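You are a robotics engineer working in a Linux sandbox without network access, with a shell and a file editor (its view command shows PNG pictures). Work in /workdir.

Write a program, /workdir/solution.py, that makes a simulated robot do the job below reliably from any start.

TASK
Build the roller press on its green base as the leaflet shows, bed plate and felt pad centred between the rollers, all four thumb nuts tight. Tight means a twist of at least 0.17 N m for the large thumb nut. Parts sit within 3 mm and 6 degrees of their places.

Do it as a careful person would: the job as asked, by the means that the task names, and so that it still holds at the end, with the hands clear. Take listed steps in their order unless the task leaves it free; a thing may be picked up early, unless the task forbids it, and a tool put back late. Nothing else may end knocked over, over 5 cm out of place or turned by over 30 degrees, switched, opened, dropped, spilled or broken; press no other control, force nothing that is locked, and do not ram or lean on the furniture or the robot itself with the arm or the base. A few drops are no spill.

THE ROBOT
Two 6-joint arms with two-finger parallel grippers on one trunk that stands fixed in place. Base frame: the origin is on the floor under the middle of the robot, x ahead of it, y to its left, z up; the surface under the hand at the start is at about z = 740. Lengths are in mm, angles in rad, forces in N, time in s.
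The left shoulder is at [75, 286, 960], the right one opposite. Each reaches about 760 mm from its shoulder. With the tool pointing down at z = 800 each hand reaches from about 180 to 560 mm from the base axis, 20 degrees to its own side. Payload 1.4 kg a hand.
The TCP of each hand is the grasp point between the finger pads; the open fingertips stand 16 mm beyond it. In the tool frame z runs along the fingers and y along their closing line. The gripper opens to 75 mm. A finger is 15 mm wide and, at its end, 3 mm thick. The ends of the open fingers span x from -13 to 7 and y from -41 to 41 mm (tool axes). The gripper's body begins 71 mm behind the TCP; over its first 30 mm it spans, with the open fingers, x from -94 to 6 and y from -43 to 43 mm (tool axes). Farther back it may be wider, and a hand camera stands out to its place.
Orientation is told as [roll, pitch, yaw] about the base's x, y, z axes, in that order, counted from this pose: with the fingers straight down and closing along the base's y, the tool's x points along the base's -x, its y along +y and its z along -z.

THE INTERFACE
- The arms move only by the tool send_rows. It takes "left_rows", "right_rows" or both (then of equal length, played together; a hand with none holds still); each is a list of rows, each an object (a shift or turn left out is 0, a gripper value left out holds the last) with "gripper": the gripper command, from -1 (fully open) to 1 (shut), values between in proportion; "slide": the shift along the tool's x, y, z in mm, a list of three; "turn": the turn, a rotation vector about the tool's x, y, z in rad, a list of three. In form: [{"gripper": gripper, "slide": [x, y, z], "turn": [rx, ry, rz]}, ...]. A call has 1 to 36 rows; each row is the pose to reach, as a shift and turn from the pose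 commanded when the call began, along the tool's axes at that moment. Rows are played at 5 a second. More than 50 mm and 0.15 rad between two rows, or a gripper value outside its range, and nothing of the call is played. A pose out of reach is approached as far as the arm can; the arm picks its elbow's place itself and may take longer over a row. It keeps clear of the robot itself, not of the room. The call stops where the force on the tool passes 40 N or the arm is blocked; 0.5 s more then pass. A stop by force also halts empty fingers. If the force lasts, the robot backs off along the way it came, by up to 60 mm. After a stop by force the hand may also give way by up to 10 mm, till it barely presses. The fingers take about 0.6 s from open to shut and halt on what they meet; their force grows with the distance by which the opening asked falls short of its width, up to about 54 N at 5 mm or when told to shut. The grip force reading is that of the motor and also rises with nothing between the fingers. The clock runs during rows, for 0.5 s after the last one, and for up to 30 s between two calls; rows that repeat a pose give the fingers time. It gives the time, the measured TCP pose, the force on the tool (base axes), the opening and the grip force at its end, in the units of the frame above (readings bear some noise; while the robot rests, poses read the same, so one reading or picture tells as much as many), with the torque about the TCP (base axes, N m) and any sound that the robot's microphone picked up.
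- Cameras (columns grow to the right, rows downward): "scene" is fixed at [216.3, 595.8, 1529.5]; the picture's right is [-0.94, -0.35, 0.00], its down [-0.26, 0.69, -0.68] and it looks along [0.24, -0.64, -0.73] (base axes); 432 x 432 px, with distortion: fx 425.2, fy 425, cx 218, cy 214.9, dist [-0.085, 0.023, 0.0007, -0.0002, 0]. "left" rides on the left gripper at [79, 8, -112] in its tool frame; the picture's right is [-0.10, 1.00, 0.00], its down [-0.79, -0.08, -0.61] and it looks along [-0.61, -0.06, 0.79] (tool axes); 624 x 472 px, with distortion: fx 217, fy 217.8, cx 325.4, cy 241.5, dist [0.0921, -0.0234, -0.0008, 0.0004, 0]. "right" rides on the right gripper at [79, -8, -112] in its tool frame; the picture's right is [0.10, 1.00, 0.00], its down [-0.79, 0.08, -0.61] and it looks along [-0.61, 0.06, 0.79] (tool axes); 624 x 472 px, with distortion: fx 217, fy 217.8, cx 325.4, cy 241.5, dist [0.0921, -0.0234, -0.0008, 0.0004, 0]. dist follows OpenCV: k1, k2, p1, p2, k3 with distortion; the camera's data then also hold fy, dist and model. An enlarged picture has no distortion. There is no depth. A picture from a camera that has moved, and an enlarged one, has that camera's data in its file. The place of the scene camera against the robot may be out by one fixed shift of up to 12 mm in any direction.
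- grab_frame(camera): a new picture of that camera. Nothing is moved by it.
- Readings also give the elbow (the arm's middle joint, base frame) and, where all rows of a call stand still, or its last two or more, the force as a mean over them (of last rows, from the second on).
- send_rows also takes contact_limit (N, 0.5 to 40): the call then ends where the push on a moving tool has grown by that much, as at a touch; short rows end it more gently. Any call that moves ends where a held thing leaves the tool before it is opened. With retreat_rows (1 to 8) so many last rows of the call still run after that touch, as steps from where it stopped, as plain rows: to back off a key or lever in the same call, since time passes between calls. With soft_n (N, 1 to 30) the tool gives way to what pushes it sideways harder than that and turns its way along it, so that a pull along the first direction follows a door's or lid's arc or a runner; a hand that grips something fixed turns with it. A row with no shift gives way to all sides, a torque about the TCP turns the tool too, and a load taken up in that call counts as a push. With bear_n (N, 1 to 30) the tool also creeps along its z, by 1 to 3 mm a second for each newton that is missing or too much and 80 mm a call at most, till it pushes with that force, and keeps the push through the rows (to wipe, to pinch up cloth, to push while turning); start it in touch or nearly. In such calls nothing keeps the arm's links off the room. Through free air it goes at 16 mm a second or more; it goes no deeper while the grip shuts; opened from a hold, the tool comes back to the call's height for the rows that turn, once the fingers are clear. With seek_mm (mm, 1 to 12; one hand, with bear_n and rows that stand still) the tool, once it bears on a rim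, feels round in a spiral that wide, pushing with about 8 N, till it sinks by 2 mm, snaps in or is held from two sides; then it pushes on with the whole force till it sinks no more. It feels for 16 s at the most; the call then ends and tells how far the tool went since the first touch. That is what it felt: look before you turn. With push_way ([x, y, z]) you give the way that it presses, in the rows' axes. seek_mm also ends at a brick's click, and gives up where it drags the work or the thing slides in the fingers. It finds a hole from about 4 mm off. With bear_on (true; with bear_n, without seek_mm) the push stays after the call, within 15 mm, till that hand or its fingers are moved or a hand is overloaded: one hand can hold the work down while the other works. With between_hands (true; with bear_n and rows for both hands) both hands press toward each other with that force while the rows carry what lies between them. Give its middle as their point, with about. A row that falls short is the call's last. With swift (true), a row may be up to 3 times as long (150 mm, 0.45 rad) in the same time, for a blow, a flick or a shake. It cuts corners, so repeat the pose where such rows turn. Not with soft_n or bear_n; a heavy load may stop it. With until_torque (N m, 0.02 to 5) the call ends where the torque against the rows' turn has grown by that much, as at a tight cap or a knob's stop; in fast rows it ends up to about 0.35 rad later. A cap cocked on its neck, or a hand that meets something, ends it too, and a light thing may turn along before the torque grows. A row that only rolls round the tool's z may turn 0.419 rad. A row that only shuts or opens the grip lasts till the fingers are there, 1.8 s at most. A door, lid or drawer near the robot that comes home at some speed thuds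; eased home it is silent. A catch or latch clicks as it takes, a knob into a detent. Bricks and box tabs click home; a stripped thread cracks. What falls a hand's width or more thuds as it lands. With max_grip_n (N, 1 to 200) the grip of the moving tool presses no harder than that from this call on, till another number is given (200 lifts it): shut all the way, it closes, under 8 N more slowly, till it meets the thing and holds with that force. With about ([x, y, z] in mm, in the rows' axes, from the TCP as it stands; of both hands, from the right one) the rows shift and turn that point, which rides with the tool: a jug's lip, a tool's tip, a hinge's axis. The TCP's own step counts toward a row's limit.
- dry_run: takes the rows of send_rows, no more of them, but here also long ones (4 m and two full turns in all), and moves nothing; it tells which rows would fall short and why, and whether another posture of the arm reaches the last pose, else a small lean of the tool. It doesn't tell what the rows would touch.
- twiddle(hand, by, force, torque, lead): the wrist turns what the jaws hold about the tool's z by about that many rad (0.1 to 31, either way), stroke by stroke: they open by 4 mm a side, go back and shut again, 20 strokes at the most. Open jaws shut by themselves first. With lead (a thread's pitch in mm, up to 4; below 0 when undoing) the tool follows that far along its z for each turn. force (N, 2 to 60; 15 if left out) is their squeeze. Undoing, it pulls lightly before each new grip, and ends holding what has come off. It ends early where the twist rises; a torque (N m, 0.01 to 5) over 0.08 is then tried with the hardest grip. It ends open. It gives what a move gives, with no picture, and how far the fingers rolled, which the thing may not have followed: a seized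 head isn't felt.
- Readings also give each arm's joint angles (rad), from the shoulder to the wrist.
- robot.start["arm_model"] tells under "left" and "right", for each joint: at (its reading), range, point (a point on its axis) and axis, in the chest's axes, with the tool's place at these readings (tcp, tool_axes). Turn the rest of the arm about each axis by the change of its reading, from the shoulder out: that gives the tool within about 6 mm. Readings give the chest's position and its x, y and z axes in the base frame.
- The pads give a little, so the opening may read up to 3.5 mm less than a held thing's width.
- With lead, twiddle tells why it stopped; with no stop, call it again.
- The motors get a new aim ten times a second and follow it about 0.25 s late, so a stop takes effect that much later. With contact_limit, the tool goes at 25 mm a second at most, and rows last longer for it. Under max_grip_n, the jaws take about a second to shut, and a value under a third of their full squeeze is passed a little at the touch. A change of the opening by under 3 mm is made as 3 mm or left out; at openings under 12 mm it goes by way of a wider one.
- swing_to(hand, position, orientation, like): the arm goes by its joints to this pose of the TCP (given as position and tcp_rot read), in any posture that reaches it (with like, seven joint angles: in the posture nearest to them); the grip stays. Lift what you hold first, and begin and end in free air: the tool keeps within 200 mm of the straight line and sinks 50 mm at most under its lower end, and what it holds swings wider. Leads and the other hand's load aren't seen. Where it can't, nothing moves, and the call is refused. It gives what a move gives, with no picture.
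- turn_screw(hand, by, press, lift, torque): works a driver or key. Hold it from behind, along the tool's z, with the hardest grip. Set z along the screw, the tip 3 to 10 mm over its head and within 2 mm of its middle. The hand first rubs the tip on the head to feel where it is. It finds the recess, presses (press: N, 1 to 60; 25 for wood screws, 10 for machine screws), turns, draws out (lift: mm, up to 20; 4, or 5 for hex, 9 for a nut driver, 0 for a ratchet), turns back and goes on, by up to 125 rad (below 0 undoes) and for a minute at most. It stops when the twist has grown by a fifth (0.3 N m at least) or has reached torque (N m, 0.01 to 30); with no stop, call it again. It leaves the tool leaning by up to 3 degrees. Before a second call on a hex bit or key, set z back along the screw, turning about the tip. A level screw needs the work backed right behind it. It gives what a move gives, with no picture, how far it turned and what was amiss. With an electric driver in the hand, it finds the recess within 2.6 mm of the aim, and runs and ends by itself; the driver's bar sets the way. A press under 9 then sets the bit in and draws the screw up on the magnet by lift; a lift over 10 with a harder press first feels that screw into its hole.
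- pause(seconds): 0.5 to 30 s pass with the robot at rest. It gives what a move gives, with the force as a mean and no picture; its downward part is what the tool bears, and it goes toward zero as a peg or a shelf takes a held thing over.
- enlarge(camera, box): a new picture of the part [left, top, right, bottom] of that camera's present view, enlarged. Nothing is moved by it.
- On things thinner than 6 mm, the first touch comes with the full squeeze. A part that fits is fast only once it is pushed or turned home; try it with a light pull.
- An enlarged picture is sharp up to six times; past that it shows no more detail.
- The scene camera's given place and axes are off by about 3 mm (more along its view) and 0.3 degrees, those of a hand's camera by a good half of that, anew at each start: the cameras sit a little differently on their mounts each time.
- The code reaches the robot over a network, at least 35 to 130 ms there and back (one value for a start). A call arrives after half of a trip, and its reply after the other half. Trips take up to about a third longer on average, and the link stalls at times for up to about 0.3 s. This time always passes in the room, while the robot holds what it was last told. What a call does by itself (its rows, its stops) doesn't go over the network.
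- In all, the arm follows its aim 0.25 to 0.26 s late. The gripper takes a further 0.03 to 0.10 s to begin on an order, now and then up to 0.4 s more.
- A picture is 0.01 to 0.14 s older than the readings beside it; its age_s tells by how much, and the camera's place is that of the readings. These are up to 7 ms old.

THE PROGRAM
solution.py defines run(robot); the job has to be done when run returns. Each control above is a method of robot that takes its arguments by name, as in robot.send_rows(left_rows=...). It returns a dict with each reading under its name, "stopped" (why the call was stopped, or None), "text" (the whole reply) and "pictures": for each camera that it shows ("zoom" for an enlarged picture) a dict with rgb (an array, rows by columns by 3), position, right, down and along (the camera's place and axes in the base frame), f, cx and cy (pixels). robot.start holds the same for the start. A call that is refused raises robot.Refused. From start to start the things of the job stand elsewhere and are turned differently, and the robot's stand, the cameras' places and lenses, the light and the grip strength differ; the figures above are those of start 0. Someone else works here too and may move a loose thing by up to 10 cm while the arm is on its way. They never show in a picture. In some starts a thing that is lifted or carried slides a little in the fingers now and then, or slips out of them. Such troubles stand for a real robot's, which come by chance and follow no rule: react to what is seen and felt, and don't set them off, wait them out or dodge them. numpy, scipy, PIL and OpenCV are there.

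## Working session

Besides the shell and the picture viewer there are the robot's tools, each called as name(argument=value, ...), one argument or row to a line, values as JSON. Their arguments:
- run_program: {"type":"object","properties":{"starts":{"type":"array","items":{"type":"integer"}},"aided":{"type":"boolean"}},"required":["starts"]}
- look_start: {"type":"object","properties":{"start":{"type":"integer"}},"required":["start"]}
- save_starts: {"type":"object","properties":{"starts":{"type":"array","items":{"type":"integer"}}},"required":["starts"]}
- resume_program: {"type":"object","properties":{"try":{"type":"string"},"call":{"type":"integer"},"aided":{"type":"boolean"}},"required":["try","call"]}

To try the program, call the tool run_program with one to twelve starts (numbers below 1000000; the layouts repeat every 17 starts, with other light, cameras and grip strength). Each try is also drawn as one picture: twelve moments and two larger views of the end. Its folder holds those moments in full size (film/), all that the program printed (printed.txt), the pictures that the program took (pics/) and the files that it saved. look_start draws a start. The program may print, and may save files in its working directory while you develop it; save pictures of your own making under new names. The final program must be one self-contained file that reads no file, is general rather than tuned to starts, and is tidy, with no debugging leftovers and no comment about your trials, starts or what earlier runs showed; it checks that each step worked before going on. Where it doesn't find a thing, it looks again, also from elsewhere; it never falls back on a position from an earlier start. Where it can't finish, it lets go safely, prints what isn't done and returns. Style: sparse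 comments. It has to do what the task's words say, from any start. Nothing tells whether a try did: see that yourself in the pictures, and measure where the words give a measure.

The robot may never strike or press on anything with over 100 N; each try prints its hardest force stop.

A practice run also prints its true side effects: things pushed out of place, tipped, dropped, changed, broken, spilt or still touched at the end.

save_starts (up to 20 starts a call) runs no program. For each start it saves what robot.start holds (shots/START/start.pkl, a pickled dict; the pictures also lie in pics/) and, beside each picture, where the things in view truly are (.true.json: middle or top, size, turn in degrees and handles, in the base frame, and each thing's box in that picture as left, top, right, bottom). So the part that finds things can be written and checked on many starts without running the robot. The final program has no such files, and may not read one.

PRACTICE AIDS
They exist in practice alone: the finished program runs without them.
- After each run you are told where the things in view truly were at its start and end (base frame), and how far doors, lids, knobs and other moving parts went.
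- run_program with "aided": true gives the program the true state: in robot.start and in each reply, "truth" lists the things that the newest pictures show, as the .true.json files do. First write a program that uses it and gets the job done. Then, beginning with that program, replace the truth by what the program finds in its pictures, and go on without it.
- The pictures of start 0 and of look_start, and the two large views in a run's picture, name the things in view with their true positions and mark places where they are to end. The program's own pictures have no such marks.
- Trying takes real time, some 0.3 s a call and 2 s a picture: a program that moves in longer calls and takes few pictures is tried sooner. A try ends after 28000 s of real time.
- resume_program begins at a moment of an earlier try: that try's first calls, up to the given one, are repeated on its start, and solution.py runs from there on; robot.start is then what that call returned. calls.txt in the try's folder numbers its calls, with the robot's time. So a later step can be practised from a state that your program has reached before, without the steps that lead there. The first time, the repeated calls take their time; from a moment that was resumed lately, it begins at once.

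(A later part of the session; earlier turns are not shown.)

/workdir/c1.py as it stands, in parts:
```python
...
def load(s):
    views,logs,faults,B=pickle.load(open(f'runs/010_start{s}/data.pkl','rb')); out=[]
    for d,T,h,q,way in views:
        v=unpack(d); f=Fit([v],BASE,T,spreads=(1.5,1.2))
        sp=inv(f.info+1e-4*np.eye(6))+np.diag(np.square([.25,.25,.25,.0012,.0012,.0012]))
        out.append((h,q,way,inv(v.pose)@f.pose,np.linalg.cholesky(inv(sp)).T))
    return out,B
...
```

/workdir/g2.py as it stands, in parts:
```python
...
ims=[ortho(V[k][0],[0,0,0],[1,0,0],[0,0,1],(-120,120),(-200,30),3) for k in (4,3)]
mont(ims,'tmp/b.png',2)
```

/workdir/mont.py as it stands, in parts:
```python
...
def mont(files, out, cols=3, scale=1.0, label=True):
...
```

```bash
cd /workdir; ls; wc -l src/*.py devl.py; cat src/a_geometry.py src/b_kinematics.py
```

```text
__pycache__
build.sh
c1.py
c2.py
c3.py
c4.py
c5.py
c6.py
dev.py
devl.py
g1.py
g2.py
kin.py
kin2.py
mont.py
pics
plot.py
press.py
r1.py
runs
shapefit.py
shots
solution.py
src
start0
t1.py
t2.py
t3.py
t4.py
tmp
vis.py
  172 src/a_geometry.py
   55 src/b_kinematics.py
  143 src/c_vision.py
   35 src/d_models.py
  165 src/e_arm.py
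   53 devl.py
  623 total
"""Builds the roller press. Lengths are in mm, angles in rad, poses are 4 x 4 matrices."""
import itertools

import cv2
import numpy as np
from scipy.spatial import ConvexHull
from scipy.spatial.transform import Rotation

inv, norm, PI = np.linalg.inv, np.linalg.norm, np.pi
X, Y, Z = 0, 1, 2
AXES = np.eye(3)


class Trouble(Exception):
    """A step did not come off."""


# ---------------------------------------------------------------- geometry

def turn(axis, angle):
    angle = np.asarray(angle, float)
    T = np.zeros(angle.shape + (4, 4))
    i, j = (axis + 1) % 3, (axis + 2) % 3
    T[..., axis, axis] = T[..., 3, 3] = 1
    T[..., i, i] = T[..., j, j] = np.cos(angle)
    T[..., j, i] = np.sin(angle)
    T[..., i, j] = -T[..., j, i]
    return T


def shift(x=0., y=0., z=0.):
    p = np.stack(np.broadcast_arrays(x, y, z), -1)
    T = np.zeros(p.shape[:-1] + (4, 4)) + np.eye(4)
    T[..., :3, 3] = p
    return T


def frame(R, p=(0, 0, 0)):
    T = shift(*p)
    T[:3, :3] = R
    return T


def to_pose(v):
    """Pose from a shift and a rotation vector."""
    v = np.asarray(v, float)
    T = shift(v[..., 0], v[..., 1], v[..., 2])
    T[..., :3, :3] = Rotation.from_rotvec(v[..., 3:].reshape(-1, 3).copy()).as_matrix().reshape(v.shape[:-1] + (3, 3))
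    return T


def to_vector(T):
    w = Rotation.from_matrix(T[..., :3, :3].reshape(-1, 3, 3)).as_rotvec()
    return np.concatenate([T[..., :3, 3], w.reshape(T.shape[:-2] + (3,))], -1)


def carry(T, P):
    P = np.asarray(P, float)
    return P @ np.swapaxes(T[..., :3, :3], -1, -2) + (T[..., None, :3, 3] if P.ndim > 1 else T[..., :3, 3])


def unit(v):
    return v / np.maximum(norm(v, axis=-1, keepdims=True), 1e-9)


def heading(T, axis=X):
    return np.arctan2(T[..., 1, axis], T[..., 0, axis])


def between(A, B, t):
    return A @ to_pose(np.multiply.outer(t, to_vector(inv(A) @ B)))


class Shape:
    """A union of boxes, rods and convex hulls, with the edges that a camera may see."""

    def __init__(self):
        self.boxes, self.rods, self.hulls = [], [], []
        self.lines, self.rings, self.flanks = [], [], []

    def box(self, lo, hi):
        lo, hi = np.array(lo, float), np.array(hi, float)
        self.boxes.append((lo, hi))
        for k in range(3):
            i, j = (k + 1) % 3, (k + 2) % 3
            for a, b in itertools.product((lo[i], hi[i]), (lo[j], hi[j])):
                p, q = lo.copy(), hi.copy()
                p[i] = q[i] = a
                p[j] = q[j] = b
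                self.lines.append((p, q))
        return self

    def slab(self, lo, hi, r):
        """A box whose upper and upright edges are rounded."""
        lo, hi = np.array(lo, float), np.array(hi, float)
        for k in range(3):
            inset = r * (1 - AXES[k])
            self.boxes.append((lo + inset, hi - inset))
            i, j = (k + 1) % 3, (k + 2) % 3
            for a, b in itertools.product((lo[i] + r, hi[i] - r), (lo[j] + r, hi[j] - r)):
                c = a * AXES[i] + b * AXES[j]
                if k == Z or c[Z] > lo[Z] + 1.01 * r:
                    self.flanks.append((k, c + (lo[k] + r) * AXES[k], c + (hi[k] - r) * AXES[k], r))
        return self

    def ring(self, axis, centre, r):
        self.rings.append((axis, np.array(centre, float), r))
        return self

    def rod(self, axis, centre, a, b, r, ends=(True, True)):
        p, q = np.array(centre, float), np.array(centre, float)
        p[axis], q[axis] = a, b
        self.rods.append((axis, p, q, r))
        self.flanks.append((axis, p, q, r))
        for seen, c in zip(ends, (p, q)):
            if seen:
                self.ring(axis, c, r)
        return self

    def hull(self, points):
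        self.hulls.append(np.unique(ConvexHull(points).equations.round(5), axis=0))
        return self

    def outline(self, eye, step):
        """Points on the edges and on the flanks' outlines, and the edges' directions there."""
        segments, P, D = list(self.lines), [], []
        for k, p, q, r in self.flanks:
            e = (eye - p) * (1 - AXES[k])
            c = r / max(norm(e), 1e-6)
            if c < 0.95:
                e = unit(e)
                w = np.sqrt(1 - c * c) * np.array([-e[(k + 2) % 3], e[(k + 1) % 3]]) @ AXES[[(k + 1) % 3, (k + 2) % 3]]
                segments += [(p + r * (c * e + s * w), q + r * (c * e + s * w)) for s in (1, -1)]
        for p, q in segments:
            n = max(1, round(norm(q - p) / step))
            P.append(p + np.outer((np.arange(n) + .5) / n, q - p))
            D.append(np.tile(unit(q - p), (n, 1)))
        for k, c, r in self.rings:
            t = np.linspace(0, 2 * PI, max(10, int(2 * PI * r / step)), endpoint=False)
            plane = AXES[[(k + 1) % 3, (k + 2) % 3]]
            P.append(c + r * np.c_[np.cos(t), np.sin(t)] @ plane)
            D.append(np.c_[-np.sin(t), np.cos(t)] @ plane)
        return np.concatenate(P), np.concatenate(D)

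    def hides(self, eye, P, grow=-0.25):
        d = P - eye
        d = np.where(np.abs(d) < 1e-9, 1e-9, d)
        spans = []
        for lo, hi in self.boxes:
            a, b = (lo - grow - eye) / d, (hi + grow - eye) / d
            spans.append((np.minimum(a, b).max(1), np.maximum(a, b).min(1)))
        for k, p, q, r in self.rods:
            e, f = (eye - p) * (1 - AXES[k]), d * (1 - AXES[k])
            A, B = (f * f).sum(1), f @ e
            root = np.sqrt(np.maximum(B * B - A * (e @ e - (r + grow) ** 2), 0))
            a, b = (p[k] - grow - eye[k]) / d[:, k], (q[k] + grow - eye[k]) / d[:, k]
            spans.append((np.maximum((-B - root) / A, np.minimum(a, b)), np.minimum((root - B) / A, np.maximum(a, b))))
        for planes in self.hulls:
            slope = d @ planes[:, :3].T + 1e-12
            t = (grow - planes[:, :3] @ eye - planes[:, 3]) / slope
            spans.append((np.where(slope < 0, t, -9).max(1), np.where(slope > 0, t, 9).min(1)))
        return np.any([(a < b) & (a < 1) & (b > 0) for a, b in spans], 0)

    def distance(self, P):
        gaps = [np.abs(P - (lo + hi) / 2) - (hi - lo) / 2 for lo, hi in self.boxes]
        for k, p, q, r in self.rods:
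            e = P - (p + q) / 2
            gaps.append(np.stack([np.hypot(e[..., (k + 1) % 3], e[..., (k + 2) % 3]) - r,
                                  np.abs(e[..., k]) - (q[k] - p[k]) / 2], -1))
        return np.min([norm(np.maximum(g, 0), axis=-1) + np.minimum(g.max(-1), 0) for g in gaps], 0)


# ---------------------------------------------------------------- kinematics
# Joints: azimuth, shoulder, elbow, wrist pitch, wrist yaw, roll. Both arms are alike in these terms.

JOINT_AXES = (Z, Y, Y, Y, X, Z)
LINKS = shift(*np.array([[20, 0, 0], [0, 0, 264], [-60, 0, 245], [0, 0, 74], [0, 0, 0], [44, 0, 166.35]]).T)
LOW = np.array([-2.3, -1.53, 0.36, -1.53, -1.53, -2.05])
HIGH = np.array([2.3, 2.05, 3.05, 1.53, 1.53, 2.05])
DOWN = np.diag([-1., 1, -1, 1])


def chain(q):
    """The frames of the six joints and of the tool, from the foot of the arm."""
    T, frames = np.eye(4), []
    for i, axis in enumerate(JOINT_AXES):
        T = T @ turn(axis, q[..., i])
        frames.append(T)
        T = T @ LINKS[i]
    return frames + [T]


def joints(T):
    """The joint angles for a tool pose; a pose out of reach gives an elbow below its range."""
    wrist = T[..., :3, 3] - T[..., :3, :3] @ LINKS[5, :3, 3]
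    azimuth = np.arctan2(wrist[..., Y], wrist[..., X])
    M = turn(Z, -azimuth) @ T
    pitch = np.arctan2(M[..., 0, 2], M[..., 2, 2]) % (2 * PI)
    r = np.hypot(wrist[..., X], wrist[..., Y]) - LINKS[0, X, 3] - LINKS[3, Z, 3] * np.sin(pitch)
    z = wrist[..., Z] - LINKS[3, Z, 3] * np.cos(pitch)
    upper, fore, bend = LINKS[1, Z, 3], norm(LINKS[2, :3, 3]), np.arctan2(-LINKS[2, X, 3], LINKS[2, Z, 3])
    e = np.arccos(np.clip((r * r + z * z - upper ** 2 - fore ** 2) / (2 * upper * fore), -1, 1))
    shoulder = np.arctan2(r, z) - np.arctan2(fore * np.sin(e), upper + fore * np.cos(e))
    return np.stack([azimuth, shoulder, e + bend, pitch - shoulder - e - bend,
                     -np.arcsin(np.clip(M[..., 1, 2], -1, 1)), np.arctan2(M[..., 1, 0], M[..., 1, 1])], -1)


def jacobian(frames, point=None):
    """Motion of a point of the tool and turn of the tool (rows) for each joint (columns)."""
    point = frames[6][..., :3, 3] if point is None else point
    axes = [F[..., :3, k] for F, k in zip(frames, JOINT_AXES)]
    return np.stack([np.concatenate([np.cross(a, point - F[..., :3, 3]), a], -1) for a, F in zip(axes, frames)], -1)


def own_weight(q):
    """The torques (N m) that the arm's weight puts on its joints."""
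    F = chain(q)
    at = [f[..., :3, 3] for f in F]
    masses = ((2, (at[1] + at[2]) / 2, 1.2), (3, (at[2] + at[3]) / 2, 1.0), (4, at[4], 0.45), (5, at[5], 0.4),
              (6, carry(F[6], [-35, 0, -90]), 0.7))
    return sum(-9.81e-3 * kg * jacobian(F, c)[..., Z, :] * (np.arange(6) < n) for n, c, kg in masses)


def slack(q):
    return np.minimum(q - LOW, HIGH - q).min(-1)
```

```bash
cd /workdir; cat src/c_vision.py src/d_models.py src/e_arm.py
```

```text
# ---------------------------------------------------------------- pictures

class View:
    """An undistorted picture with the place of its camera and the things that block its sight."""

    def __init__(self, picture, pose, blockers=()):
        self.rgb, self.pose, self.blockers = picture['rgb'], pose, list(blockers)
        self.f, self.centre = picture['f'], np.array([picture['cx'], picture['cy']])
        self.size = np.array(self.rgb.shape[1::-1])
        self.tone = np.sqrt(self.rgb.astype(np.float32) + 4)
        smooth = cv2.GaussianBlur(self.tone, (0, 0), 0.9)
        self.gx, self.gy = cv2.Scharr(smooth, -1, 1, 0) / 32, cv2.Scharr(smooth, -1, 0, 1) / 32
        self.noise = float(np.median(norm(self.gx[::3, ::3], axis=2))) + 0.01
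        self.maps = {}

    @property
    def eye(self):
        return self.pose[:3, 3]

    def pixels(self, P):
        return self.centre + self.f * P[..., :2] / np.maximum(P[..., 2:], 1)

    def project(self, P):
        return self.pixels(carry(inv(self.pose), P))

    def inside(self, uv, margin=3):
        return ((uv > margin) & (uv < self.size - 1 - margin)).all(-1)

    def free(self, P, others=()):
        seen = np.ones(len(P), bool)
        for shape, T, grow in self.blockers + list(others):
            back = inv(T)
            seen &= ~shape.hides(carry(back, self.eye), carry(back, P), grow)
        return seen

    def edges(self, shape, T, others=(), spacing=5):
        """The visible edge points of a shape: own coordinates, pixels, normals in the picture, weights."""
        eye = carry(inv(T), self.eye)
        P, D = shape.outline(eye, max(1., spacing * norm(eye) / self.f))
        M = inv(self.pose) @ T
        C, D = carry(M, P), D @ M[:3, :3].T
        uv = self.pixels(C)
        t = D[:, :2] - (uv - self.centre) / self.f * D[:, 2:]
        weight = norm(t, axis=1)
        keep = np.flatnonzero((C[:, 2] > 15) & (weight > 0.15) & self.inside(uv))
        keep = keep[~shape.hides(eye, P[keep]) & self.free(carry(T, P[keep]), others)]
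        t = unit(t[keep])
        return P[keep], uv[keep], np.c_[-t[:, 1], t[:, 0]], np.minimum(1, weight[keep])

    def match(self, uv, normal, spread):
        """How far along each normal the likeliest edge lies, and how clear it is."""
        reach = int(2 * spread + 1.5)
        steps = np.arange(-reach - 1, reach + 2)
        along = np.c_[normal[:, 1], -normal[:, 0]]
        gx = gy = 0
        for side in (-1.5, 0, 1.5):
            at = ((uv + side * along)[:, None] + steps[:, None] * normal[:, None]).astype(np.float32)
            gx = gx + cv2.remap(self.gx, at, None, cv2.INTER_LINEAR) / 3
            gy = gy + cv2.remap(self.gy, at, None, cv2.INTER_LINEAR) / 3
        across, askew = (norm(gx * n[:, 0, None, None] + gy * n[:, 1, None, None], axis=2) for n in (normal, along))
        a, b, c = across[:, :-2], across[:, 1:-1], across[:, 2:]
        clear = np.maximum(b - 1.5 * askew[:, 1:-1] - self.noise, 0) * ((b >= a) & (b > c))
        clear /= clear + 4 * self.noise
        offset = steps[1:-1] + np.clip(0.5 * (a - c) / np.minimum(a - 2 * b + c, -1e-9), -1, 1)
        best = np.arange(len(uv)), (clear * np.sqrt(b) * np.exp(-0.5 * (steps[1:-1] / spread) ** 2)).argmax(1)
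        return offset[best], clear[best]

    def edge_maps(self, blur):
        """Edge strength for twelve directions."""
        if blur not in self.maps:
            smooth = cv2.GaussianBlur(self.tone, (0, 0), max(0.9, 0.4 * blur))
            gx, gy = cv2.Scharr(smooth, -1, 1, 0) / 32, cv2.Scharr(smooth, -1, 0, 1) / 32
            xx, yy, xy = (cv2.transform(a * b, np.ones((1, 3))) for a, b in ((gx, gx), (gy, gy), (gx, gy)))
            floor, maps = float(np.median(np.sqrt(xx + yy)[::3, ::3])) + 0.01, []
            for k in range(12):
                c, s = float(np.cos(k * PI / 12)), float(np.sin(k * PI / 12))
                across = np.maximum(xx * (c * c) + yy * (s * s) + xy * (2 * c * s), 0)
                e = np.maximum(np.sqrt(across) - 2 * np.sqrt(np.maximum(xx + yy - across, 0)) - floor, 0)
                maps.append(cv2.GaussianBlur(e / (e + 4 * floor), (0, 0), blur / 2))
            self.maps[blur] = np.array(maps)
        return self.maps[blur]

    def slide(self, uv, normal, reach, blur):
        """The shift in the picture that lays these edge points best on edges, and its score."""
        way = np.round(np.arctan2(normal[:, 1], normal[:, 0]) * 12 / PI).astype(int) % 12
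        steps = np.arange(-(reach // blur), reach // blur + 1) * blur
        u, v = (np.clip(np.round(uv[:, k, None] + steps).astype(int), 0, self.size[k] - 1) for k in (0, 1))
        score = self.edge_maps(blur)[way[:, None, None], v[:, :, None], u[:, None, :]].mean(0)
        i, j = np.unravel_index(score.argmax(), score.shape)
        return score[i, j], steps[[j, i]]


class Fit:
    """The pose of a shape, fitted to the edges in some views. doubt: how far it may stray, in its own axes."""

    def __init__(self, views, shape, T, doubt=None, others=(), spreads=(8, 5, 3, 2, 1.5, 1.2)):
        first, self.score, self.count, self.info = T, 0., 0, np.eye(6) * 1e-4
        hold = np.diag(np.full(6, 1e-4) if doubt is None else 1 / np.square(doubt))
        for spread in spreads:
            seen = []
            for view in views:
                P, uv, n, w = view.edges(shape, T, others)
                if len(P) > 3:
                    offset, clear = view.match(uv, n, spread)
                    seen.append((view, P, n, (n * uv).sum(1) + offset, clear, w))
            for k in range(3 if seen else 0):
                self.info, pull, hits, total = np.zeros((6, 6)), np.zeros(6), 0, 0
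                for view, P, n, goal, clear, w in seen:
                    M = inv(view.pose) @ T
                    C = carry(M, P)
                    miss = goal - (n * view.pixels(C)).sum(1)
                    a = np.c_[n, -(n * C[:, :2]).sum(1) / C[:, 2]] * view.f / C[:, 2:] @ M[:3, :3]
                    J = np.c_[a, np.cross(P, a)]
                    trust = w * clear / (1 + (miss / (0.6 * spread * 0.8 ** k)) ** 2) ** 2
                    self.info += J.T @ (J * trust[:, None])
                    pull += J.T @ (trust * miss)
                    hits, total = hits + w @ (np.minimum(1, 2 * clear) * (np.abs(miss) < 1.2)), total + w.sum()
                self.score, self.count = hits / total, total
                T = T @ to_pose(np.linalg.solve(self.info + hold, pull + hold @ to_vector(inv(T) @ first)))
        self.pose = T


def sweep(view, shape, T, reach, roll, others=(), keep=3):
    """Poses that fit best when the camera's aim is off by up to reach (px) and roll."""
    P, uv, n, _ = view.edges(shape, T, others, 9)
    if len(P) < 12:
        return []
    middle, found = carry(T, P.mean(0)), []
    sight, distance = unit(middle - view.eye), norm(middle - view.eye)
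    span = norm(uv - uv.mean(0), axis=1).max()
    blur = int(np.clip(reach / 14, 2, 7))
    step = 1.5 * blur / span
    for angle in np.arange(-int(roll / step), int(roll / step) + 1) * step:
        for scale in (1 - step, 1, 1 + step) if roll > 0.05 else (1,):
            about = shift(*(view.eye + sight * distance * scale)) @ to_pose(np.r_[0, 0, 0, angle * sight])
            U = about @ shift(*-middle) @ T
            moved = view.project(carry(U, P))
            score, d = view.slide(moved, n, int(reach), blur)
            a, b = (unit(view.pose[:3, :3] @ np.r_[moved.mean(0) + e - view.centre, view.f]) for e in (0, d))
            found.append((score, shift(*view.eye) @ to_pose(np.r_[0, 0, 0, np.cross(a, b)]) @ shift(*-view.eye) @ U))
    return [U for _, U in sorted(found, key=lambda f: -f[0])[:keep]]


# ---------------------------------------------------------------- the press and the hand

BOARD = 749.
PLATE_TOP, STUD_TOP = 14., 118.4
STUDS = [(x, y) for y in (42, -42) for x in (26, -26)]


def base_shape():
    shape = Shape().slab([-105, -58, 0], [105, 58, PLATE_TOP], 2.8)
    for x in (72, -72):
        shape.box([x - 4.8, -34.6, PLATE_TOP], [x + 4.8, 34.6, 54.25])
        for y in (29.3, -34.6):
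            shape.box([x - 4.8, y, 54.25], [x + 4.8, y + 5.3, 60.15])
    for x, y in STUDS:
        shape.rod(Z, [x, y, 0], PLATE_TOP, STUD_TOP - 1, 3.85, (True, False)).ring(Z, [x, y, STUD_TOP], 2.9)
    return shape


BASE = base_shape()
# Cuts through a finger: z, x from and to, inner and outer face beyond half the opening.
FINGER = np.array([(15.5, -7, 6.3, 0, 2.8), (-12, -31, 6.6, 1.8, 7.5), (-38, -55, 7, 3.4, 18), (-55, -94, 7, 4.5, 24.5),
                   (-66, -94, 7, 4.5, 24.5)])


def hand_shape(width):
    shape = Shape().box([-94, -43, -92], [6, 43, -65]).rod(Z, [-44, 0, 0], -170, -92, 29)
    for side in (1, -1):
        for pair in zip(FINGER, FINGER[1:]):
            shape.hull([(x, side * (width / 2 + y), z) for z, a, b, c, d in pair for x in (a, b) for y in (c, d)])
    return shape


HAND_CORNERS = np.array([(x, y, z) for y in (-45, 45) for x, z in ((0, 16), (-94, -60), (100, -100), (-80, -170))])


# ---------------------------------------------------------------- the arms

# Faults of an arm: joint offsets, sag, play, the camera's seat and the foot's seat.
FAULTS = np.array([[0] * 6, [0, .6e-3, .8e-3, 5e-3, 11e-3, 0], [-3e-3, -1.2e-3, -.5e-3, -.5e-3, -1.5e-3, -1.1e-3],
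                   [0] * 6, [0, 0, 0, 0, -.013, 0]])
FAULT_DOUBT = np.array([[.06] * 6, [1e-5, 1e-3, 1e-3, 3e-3, 5e-3, 1e-5], [1e-3] * 6,
                        [2, 2, 2, .005, .005, .005], [1, 1, 10, .008, .008, .002]])


def picture_pose(picture):
    u, _, v = np.linalg.svd(np.array([picture[k] for k in ('right', 'down', 'along')]).T)
    return frame(u @ v, picture['position'])


class Arm:
    def __init__(self, robot, name):
        self.robot, self.name, self.side = robot, name, 1 if name == 'left' else -1
        points = np.array(robot.start['arm_model'][name]['point']) + robot.start['chest position']
        self.foot = shift(points[0, X], points[0, Y], points[1, Z])
        self.faults, self.way, self.aim, self.log = FAULTS.copy(), np.zeros(6), None, []
        self.note(robot.start)
        self.lens = robot.start['pictures'][name]
        self.mount = inv(self.read_pose()) @ picture_pose(self.lens)
        self.aim = self.q

    def get(self, key):
        return self.reply[f'{self.name}_{key}']

    def read_pose(self):
        return frame(Rotation.from_euler('xyz', self.get('tcp_rot')).as_matrix(), self.get('position')) @ DOWN

    def note(self, reply):
        self.reply = reply
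        self.q, self.width = joints(inv(self.foot) @ self.read_pose()), self.get('gripper_width')
        if self.aim is not None:
            self.way = np.tanh((self.aim - self.q) / 0.003)
            self.log.append(dict(q=self.q, aim=self.aim, f=reply.get(self.name + '_mean force', self.get('wrist_force')), t=self.get('torque'), clock=reply['clock'], j=self.get('joint angles'), chest=reply.get('chest position'), el=self.get('elbow'), w=self.width, g=self.get('gripper_force')))

    def tool(self, q=None, way=None, faults=None):
        """Where the tool truly is at these readings."""
        q, way = (self.q, self.way) if q is None else (q, 0 if way is None else way)
        f = self.faults if faults is None else faults
        true = q + f[..., 0, :] + f[..., 1, :] * own_weight(q) + f[..., 2, :] * way
        return self.foot @ to_pose(f[..., 4, :]) @ chain(true)[6]

    def camera(self, q=None, way=None, faults=None):
        f = self.faults if faults is None else faults
        return self.tool(q, way, f) @ to_pose(f[..., 3, :]) @ self.mount

    def solve(self, T):
        """The readings at which the tool truly has this pose."""
        q = joints(inv(self.foot @ to_pose(self.faults[4])) @ T)
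        stretched = q[..., 2] < 0.26
        q = q - self.faults[0] - self.faults[1] * own_weight(q)
        q[..., 2] = np.where(stretched, 0, q[..., 2])
        return q

    def play(self, aims, grip=None, **options):
        for i in range(0, len(aims), 36):
            rows = [{'slide': v[:3].tolist(), 'turn': v[3:].tolist()}
                    for v in to_vector(inv(chain(self.aim)[6]) @ chain(np.array(aims[i:i + 36]))[6])]
            if grip is not None:
                rows[0]['gripper'] = float(np.clip(1 - grip / 37.5, -1, 1))
            reply = self.robot.send_rows(**{self.name + '_rows': rows}, **options)
            self.aim = np.array(aims[i + len(rows) - 1])
            self.note(reply)
            if reply['stopped']:
                print('STOPPED', reply['stopped'])

    def swing(self, q):
        T = self.foot @ chain(q)[6]
        reply = self.robot.swing_to(hand=self.name, position=T[:3, 3].tolist(),
                                    orientation=Rotation.from_matrix((T @ DOWN)[:3, :3]).as_euler('xyz').tolist())
        self.aim = q
        self.note(reply)

    def glide(self, path, step=40, hold=2, **options):
        """Follows a path of joint aims, starting and ending gently."""
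        path = np.vstack([self.aim, path])
        fine = np.vstack([np.linspace(a, b, 9)[:-1] for a, b in zip(path, path[1:])] + [path[-1]])
        T = chain(fine)[6]
        d = to_vector(inv(T[:-1]) @ T[1:])
        run = np.r_[0, np.cumsum(np.maximum(norm(d[:, :3], axis=1) / step, norm(d[:, 3:], axis=1) / 0.135) + 1e-9)]
        n = int(np.ceil(run[-1] + 1.2))
        pace = np.minimum(1, np.minimum(0.5 + 0.5 * np.arange(n), 0.3 + 0.4 * np.arange(n)[::-1]))
        while pace.sum() < run[-1]:
            pace = np.insert(pace, n // 2, 1)
        at = np.cumsum(pace) / pace.sum() * run[-1]
        self.play(list(np.array([np.interp(at, run, c) for c in fine.T]).T) + [path[-1]] * hold, **options)

    def look(self, points=None, margin=8, most=6):
        """A picture that holds these points."""
        size = np.array(self.lens['rgb'].shape[1::-1])
        middle, half = size / 2, size / 2
        if points is not None:
            C = carry(inv(self.camera()), points)
            xy = C[:, :2] / np.maximum(C[:, 2:], 10)
            r2 = np.minimum((xy * xy).sum(1, keepdims=True), 3)
            bent = xy * (1 + self.lens['dist'][0] * r2 + self.lens['dist'][1] * r2 * r2)
            uv = np.clip(bent * self.lens['f'] + [self.lens['cx'], self.lens['cy']], 0, size)
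            half = size / 2 * np.clip(((np.ptp(uv, axis=0) + 2 * margin) / size).max(), 1 / most, 1)
            middle = np.clip((uv.min(0) + uv.max(0)) / 2, half, size - half)
        box = np.r_[middle - half, middle + half].round().astype(int).tolist()
        picture = self.robot.enlarge(camera=self.name, box=box)['pictures']['zoom']
        self.q = joints(inv(self.foot) @ picture_pose(picture) @ inv(self.mount))
        return View(picture, self.camera(), [(hand_shape(self.width), self.tool(), 1.5)])


def calibrate(arms, base, sights):
    """Fits the arms' faults and the base's place to the sights of the base. Gives the base's pose."""
    def misses(z):
        place = base @ shift(10 * z[:, 0], 10 * z[:, 1], 0) @ turn(Z, 0.05 * z[:, 2])
        out = [z]
        for k, arm in enumerate(arms):
            mine = [s[1:] for s in sights if s[0] is arm]
            if mine:
                q, way, seen, weight = (np.array(c) for c in zip(*mine))
                faults = FAULTS + FAULT_DOUBT * z[:, None, 3 + 30 * k:33 + 30 * k].reshape(-1, 1, 5, 6)
                e = to_vector(inv(arm.camera(q, way, faults) @ seen) @ place[:, None])
                out.append((weight @ e[..., None]).reshape(len(z), -1))
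        return np.hstack(out), place[0]

    z = np.concatenate([np.zeros(3)] + [((arm.faults - FAULTS) / FAULT_DOUBT).ravel() for arm in arms])
    for k in range(7):
        r, place = misses(np.vstack([z, z + 1e-4 * np.eye(len(z))]))
        J, trust = (r[1:] - r[0]).T / 1e-4, np.ones(r.shape[1])
        if k > 2:
            trust[len(z):] = np.repeat(1 / (1 + (r[0, len(z):].reshape(-1, 6) ** 2).sum(1) / 40), 6)
        z = z - np.linalg.solve(J.T @ (J * trust[:, None]), J.T @ (trust * r[0]))
    for k, arm in enumerate(arms):
        arm.faults = FAULTS + FAULT_DOUBT * z[3 + 30 * k:33 + 30 * k].reshape(5, 6)
    return place, norm(r[0, len(z):].reshape(-1, 6), axis=1)


def sight(arm, view, fit):
    spread = inv(fit.info + 1e-4 * np.eye(6)) + np.diag(np.square([.25, .25, .25, .0012, .0012, .0012]))
    return arm, arm.q, arm.way, inv(view.pose) @ fit.pose, np.linalg.cholesky(inv(spread)).T


def calibration_poses(arm, base, count):
    """Postures that show the base and tell most about the arm's faults, in the order of a short tour."""
    rng, n = np.random.default_rng(0), 12000
    spot = turn(Y, rng.uniform(-.35, .35, n)) @ turn(X, rng.uniform(.5, .62, n))
    eye = (turn(Z, rng.uniform(-PI, PI, n)) @ turn(Y, rng.uniform(.15, .95, n)) @ shift(0, 0, rng.uniform(230, 340, n))
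           @ turn(X, PI) @ turn(Z, rng.uniform(-PI, PI, n)))
    T = shift(*carry(base, [0, 0, 50])) @ eye @ inv(spot) @ inv(arm.mount)
    q, corners = arm.solve(T), carry(T, HAND_CORNERS)
    q = q[(slack(q) > 0.15) & (corners[..., Z].min(1) > BOARD + 170) & (corners[..., X].min(1) > 170)
          & (arm.side * corners[..., Y].min(1) > -130) & (T[:, 2, 2] < -0.5) & (q[:, 2] > 1.15)][:300]
    nudged = FAULTS + FAULT_DOUBT * np.vstack([np.zeros(30), 1e-3 * np.eye(30)]).reshape(-1, 1, 5, 6)
    C = arm.camera(q, 0, nudged)
    J = np.moveaxis(to_vector(inv(base) @ C[1:] @ inv(C[0]) @ base) / 1e-3 / [.4, .4, .4, .002, .002, .002], 0, -1)
    info, tour = np.eye(30), [arm.q]
    for _ in range(count):
        gain = np.linalg.slogdet(np.eye(6) + J @ inv(info) @ np.swapaxes(J, 1, 2))[1]
        best = (gain - 0.6 * np.abs(q - tour[-1]).max(1)).argmax()
        info = info + J[best].T @ J[best]
        tour.append(q[best])
        q, J = np.delete(q, best, 0), np.delete(J, best, 0)
    return tour[1:]


BASE_CORNERS = np.array([(x, y, 0) for x in (-105, 105) for y in (-58, 58)] + [(x, y, STUD_TOP) for x, y in STUDS])
```

```bash
cd /workdir; cat devl.py; cat solution.py; cat g1.py; cat build.sh; cat mont.py
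```

```text
import sys,time,pickle
sys.path.insert(0,'/workdir')
from press import *
import press
np.set_printoptions(precision=3,suppress=True,linewidth=200)
def log(*a):
    with open('log.txt','a') as f: print(*a,file=f)
def draw(v,items,others=(),scale=1.5):
    im=cv2.resize(v.rgb[...,::-1],None,fx=scale,fy=scale,interpolation=cv2.INTER_CUBIC)
    for sh,T in items:
        P,uv,n,L=v.edges(sh,T,others,4)
        if len(P)==0: continue
        d,w=v.match(uv,n,1.5)
        for (x,y),dd,ww in zip((uv+.5)*scale-.5,d,w): cv2.circle(im,(int(x*16),int(y*16)),12,(0,255,0) if abs(dd)<1 and ww>.2 else (255,0,255),-1,cv2.LINE_AA,4)
    return im
def pack(v): return dict(rgb=v.rgb,f=v.f,cx=v.centre[0],cy=v.centre[1],pose=v.pose,blockers=v.blockers)
def unpack(d): return View(d,d['pose'],d['blockers'])
def tpose(t): return shift(*t['centre'])@turn(Z,np.radians(t['yaw']))
def down(p,yaw=0,pitch=0,roll=0): return shift(*p)@turn(Z,yaw)@turn(Y,-pitch)@turn(X,roll)@DOWN
def park(a): return a.solve(down([270,440*a.side,1010],0.5*a.side,0.3))
def safe(a,q,zmin=905):
    path=np.linspace(a.aim,q,12); ok=carry(a.tool(path),HAND_CORNERS)[...,Z].min(1)
    if ok.min()>min(zmin,ok[0]-1,ok[-1]-1): return [q]
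    m=(a.aim+q)/2; m[1]-=.25; return [m,q]
def calib(robot,n=8):
    arms=[Arm(robot,h) for h in ('left','right')]
    t=[t for t in robot.start['truth'] if 'base' in t['name']][0]; B=tpose(t)@shift(0,0,-59)
    for a in arms: a.swing(park(a))
    sights=[]; views=[]
    for a in arms:
        for k,q in enumerate(calibration_poses(a,B,n)):
            a.glide(safe(a,q),hold=3); wide=k<2
            v=a.look(carry(B,BASE_CORNERS),margin=40 if wide else 12); t0=time.process_time()
            c=sweep(v,BASE,B,(0.22 if k==0 else 0.15 if k<3 else 0.07)*v.f,.2 if wide else .04,keep=6 if wide else 3)
            f=max((Fit([v],BASE,U) for U in c),key=lambda f:f.score)
            views.append((pack(v),f.pose,a.name,a.q,a.way,a.log[-1]))
            if f.score>.62: sights.append(sight(a,v,f)); B,r=calibrate(arms,B,sights)
            log(a.name,k,'%.2f'%f.score,to_vector(inv(B)@f.pose),'%.1fs'%(time.process_time()-t0))
        a.glide(safe(a,park(a)))
    log('res',r.round(1)); log(B[:3,3],heading(B))
    for a in arms: log(a.faults*np.array([1,1000,1000,1,1])[:,None])
    return arms,B,sights,views

def viewposes(a,P,dist=(170,240),slant=(0,.9),zmin=885,n=8000,seed=1):
    rng=np.random.default_rng(seed)
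    spot=turn(Y,rng.uniform(-.3,.3,n))@turn(X,rng.uniform(.25,.6,n))
    eye=turn(Z,rng.uniform(-PI,PI,n))@turn(Y,rng.uniform(*slant,n))@shift(0,0,rng.uniform(*dist,n))@turn(X,PI)@turn(Z,rng.uniform(-PI,PI,n))
    T=shift(*P)@eye@inv(spot)@inv(a.mount); q,c=a.solve(T),carry(T,HAND_CORNERS)
    ok=(slack(q)>.12)&(c[...,Z].min(1)>zmin)&(c[...,X].min(1)>160)&(T[:,2,2]<-.4)&(q[:,2]>1.0)
    return q[ok],unit(eye[ok,:3,3])
def truthmap(robot,B):
    t=[t for t in robot.start['truth'] if 'base' in t['name']][0]; return B@inv(tpose(t)@shift(0,0,-59))
def cube(P,r): return np.array(P)+r*np.array(list(itertools.product((1,-1),repeat=3)))
import sys; sys.path.insert(0,'/workdir')
from devl import *
def run(robot):
    arms,B,sights,views=calib(robot,9); M=truthmap(robot,B); out=[]; done=set()
    for a in arms:
        for t in robot.start['truth']:
            T=M@tpose(t)
            if 'base' in t['name'] or t['name'] in done or (T[1,3]>30)!=(a.side>0) or t['tilt']>5: continue
            done.add(t['name']); q,e=viewposes(a,T[:3,3]); used=[]
            for k in range(min(4,len(q))):
                sc=e[:,2] if not used else -np.max(e@np.array(used).T,1)
                i=(sc-.03*np.abs(q-a.q).max(1)).argmax(); used.append(e[i]); a.glide(safe(a,q[i],880),hold=3)
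                h=np.array(t['size'])/2+4; v=a.look(carry(T,cube([0,0,0],1)*h),margin=5); out.append((t['name'],T,pack(v)))
        q,e=viewposes(a,carry(B,[0,0,70]),(130,200),(.5,1.2)); used=[]
        for k in range(min(4,len(q))):
            sc=-e[:,2] if not used else -np.max(e@np.array(used).T,1)
            i=sc.argmax(); used.append(e[i]); a.glide(safe(a,q[i],880),hold=3)
            out.append(('base',B,pack(a.look(carry(B,BASE_CORNERS)))))
            out.append(('stud',B,pack(a.look(cube(carry(B,[26,-42,105]),15)))))
        for w in (75,40,14):
            a.play([a.aim]*4,grip=w); out.append(('hand',(a.tool(),a.width),pack(a.look(cube([0,0,0],1)*[15,w/2+8,20]@a.tool()[:3,:3].T+a.tool()[:3,3]))))
        a.glide(safe(a,park(a)),grip=75)
    pickle.dump((out,B,[a.faults for a in arms]),open('data.pkl','wb'))
from devl import *
from mont import mont
obs=pickle.load(open('tmp/obs6.pkl','rb'))
class R: start=pickle.load(open(f'shots/6/start.pkl','rb'))
press.FAULT_DOUBT[4]=[2,2,10,.012,.02,.002]
arms=[Arm(R,h) for h in ('left','right')]
S=[(arms[o[0]=='right'],)+o[1:5] for o in obs if o[1][2]>1.15 and o[7]>.6]
B,r=calibrate(arms,shift(455,140,749)@turn(Z,-PI/2),S); L,Rr=arms
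st,data=pickle.load(open('runs/007_start6/data.pkl','rb'))
def views(d):
    ql=joints(inv(L.foot)@picture_pose(d['l'])@inv(L.mount)); qr=joints(inv(Rr.foot)@picture_pose(d['r'])@inv(Rr.mount))
    Tl=L.tool(ql)@to_pose(L.faults[3])*0+L.tool(ql)
    return View(d['r'],inv(Tl)@Rr.camera(qr)),View(d['l'],inv(Tl)@L.camera(ql))
def ortho(v,o,u,w,ur,wr,sc=4):
    U,W=np.meshgrid(np.arange(ur[0],ur[1],1/sc),np.arange(wr[0],wr[1],1/sc)); P=np.array(o)+U[...,None]*np.array(u)+W[...,None]*np.array(w)
    uv=v.project(P.reshape(-1,3)).reshape(U.shape+(2,)).astype(np.float32)
    im=cv2.remap(v.rgb[...,::-1].copy(),uv,None,cv2.INTER_CUBIC); im=(255*(im/255.)**0.55).astype(np.uint8)
    for a in range(int(np.ceil(ur[0]/10))*10,ur[1],10):
        x=int((a-ur[0])*sc); im[::3,x]=(0,255,255) if a%50 else (0,0,255)
        if a%20==0: cv2.putText(im,str(a),(x+1,10),0,.35,(0,255,0))
    for a in range(int(np.ceil(wr[0]/10))*10,wr[1],10):
        y=int((a-wr[0])*sc); im[y,::3]=(0,255,255) if a%50 else (0,0,255)
        if a%20==0: cv2.putText(im,str(a),(1,y-1),0,.35,(0,255,0))
    return im
if __name__=='__main__':
    V=[views(d) for d in data]
    for k,(a,b) in enumerate(V): print(k,data[k]['g'],a.eye.round(0))
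    ims=[ortho(V[0][0],[0,np.sign(V[0][0].eye[1])*37.5,0],[1,0,0],[0,0,1],(-110,30),(-110,30),5),ortho(V[8][0],[0,np.sign(V[8][0].eye[1])*7,0],[1,0,0],[0,0,1],(-110,30),(-110,30),5)]
    mont(ims,'tmp/a.png',2)
#!/bin/sh
cat /workdir/src/*.py > /workdir/press.py
import sys, cv2, numpy as np
def mont(files, out, cols=3, scale=1.0, label=True):
    ims=[cv2.imread(f) if isinstance(f,str) else f for f in files]
    h=max(i.shape[0] for i in ims); w=max(i.shape[1] for i in ims)
    rows=(len(ims)+cols-1)//cols
    M=np.zeros((rows*h,cols*w,3),np.uint8)
    for k,i in enumerate(ims):
        r,c=divmod(k,cols); M[r*h:r*h+i.shape[0],c*w:c*w+i.shape[1]]=i
        if label and isinstance(files[k],str):
            cv2.putText(M,'/'.join(files[k].split('/')[-3::2]),(c*w+3,r*h+14),0,0.45,(0,255,255),1)
    if scale!=1: M=cv2.resize(M,None,fx=scale,fy=scale,interpolation=cv2.INTER_AREA if scale<1 else cv2.INTER_CUBIC)
    cv2.imwrite(out,M)
if __name__=='__main__':
    out=sys.argv[1]; cols=int(sys.argv[2]); scale=float(sys.argv[3])
    mont(sys.argv[4:],out,cols,scale)
```

```bash
cd /workdir; cat > s1.py <<'E'
from devl import *
from mont import mont
out,B,faults=pickle.load(open('runs/012_start8/data.pkl','rb'))
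for i,(n,T,d) in enumerate(out): print(i,n,d['f'])
ims=[cv2.resize(d['rgb'][...,::-1],None,fx=.6,fy=.6,interpolation=cv2.INTER_AREA) for n,T,d in out]
for i,im in enumerate(ims): cv2.putText(im,str(i)+' '+out[i][0],(3,14),0,.5,(0,255,255))
mont(ims[:25],'tmp/a.png',5); mont(ims[25:],'tmp/b.png',6,0.85)
E
python s1.py | tr '\n' ';'
```

```text
0 drive roller 531.8;1 plain steel roller 645.6;2 base 335.7;3 stud 1024.7;4 base 304.8;5 stud 1327.0;6 base 459.7;7 stud 979.5;8 base 469.8;9 stud 805.5;10 hand 715.0;11 hand 1050.2;12 hand 1091.8;13 base 360.9;14 stud 1114.5;15 base 440.8;16 stud 1260.6;17 base 413.2;18 stud 975.7;19 base 504.6;20 stud 890.9;21 hand 725.3;22 hand 1066.4;23 hand 1096.8;Traceback (most recent call last):
  File "/workdir/s1.py", line 7, in <module>
    mont(ims[:25],'tmp/a.png',5); mont(ims[25:],'tmp/b.png',6,0.85)
                                  ~~~~^^^^^^^^^^^^^^^^^^^^^^^^^^^^^
  File "/workdir/mont.py", line 4, in mont
    h=max(i.shape[0] for i in ims); w=max(i.shape[1] for i in ims)
ValueError: max() iterable argument is empty
```

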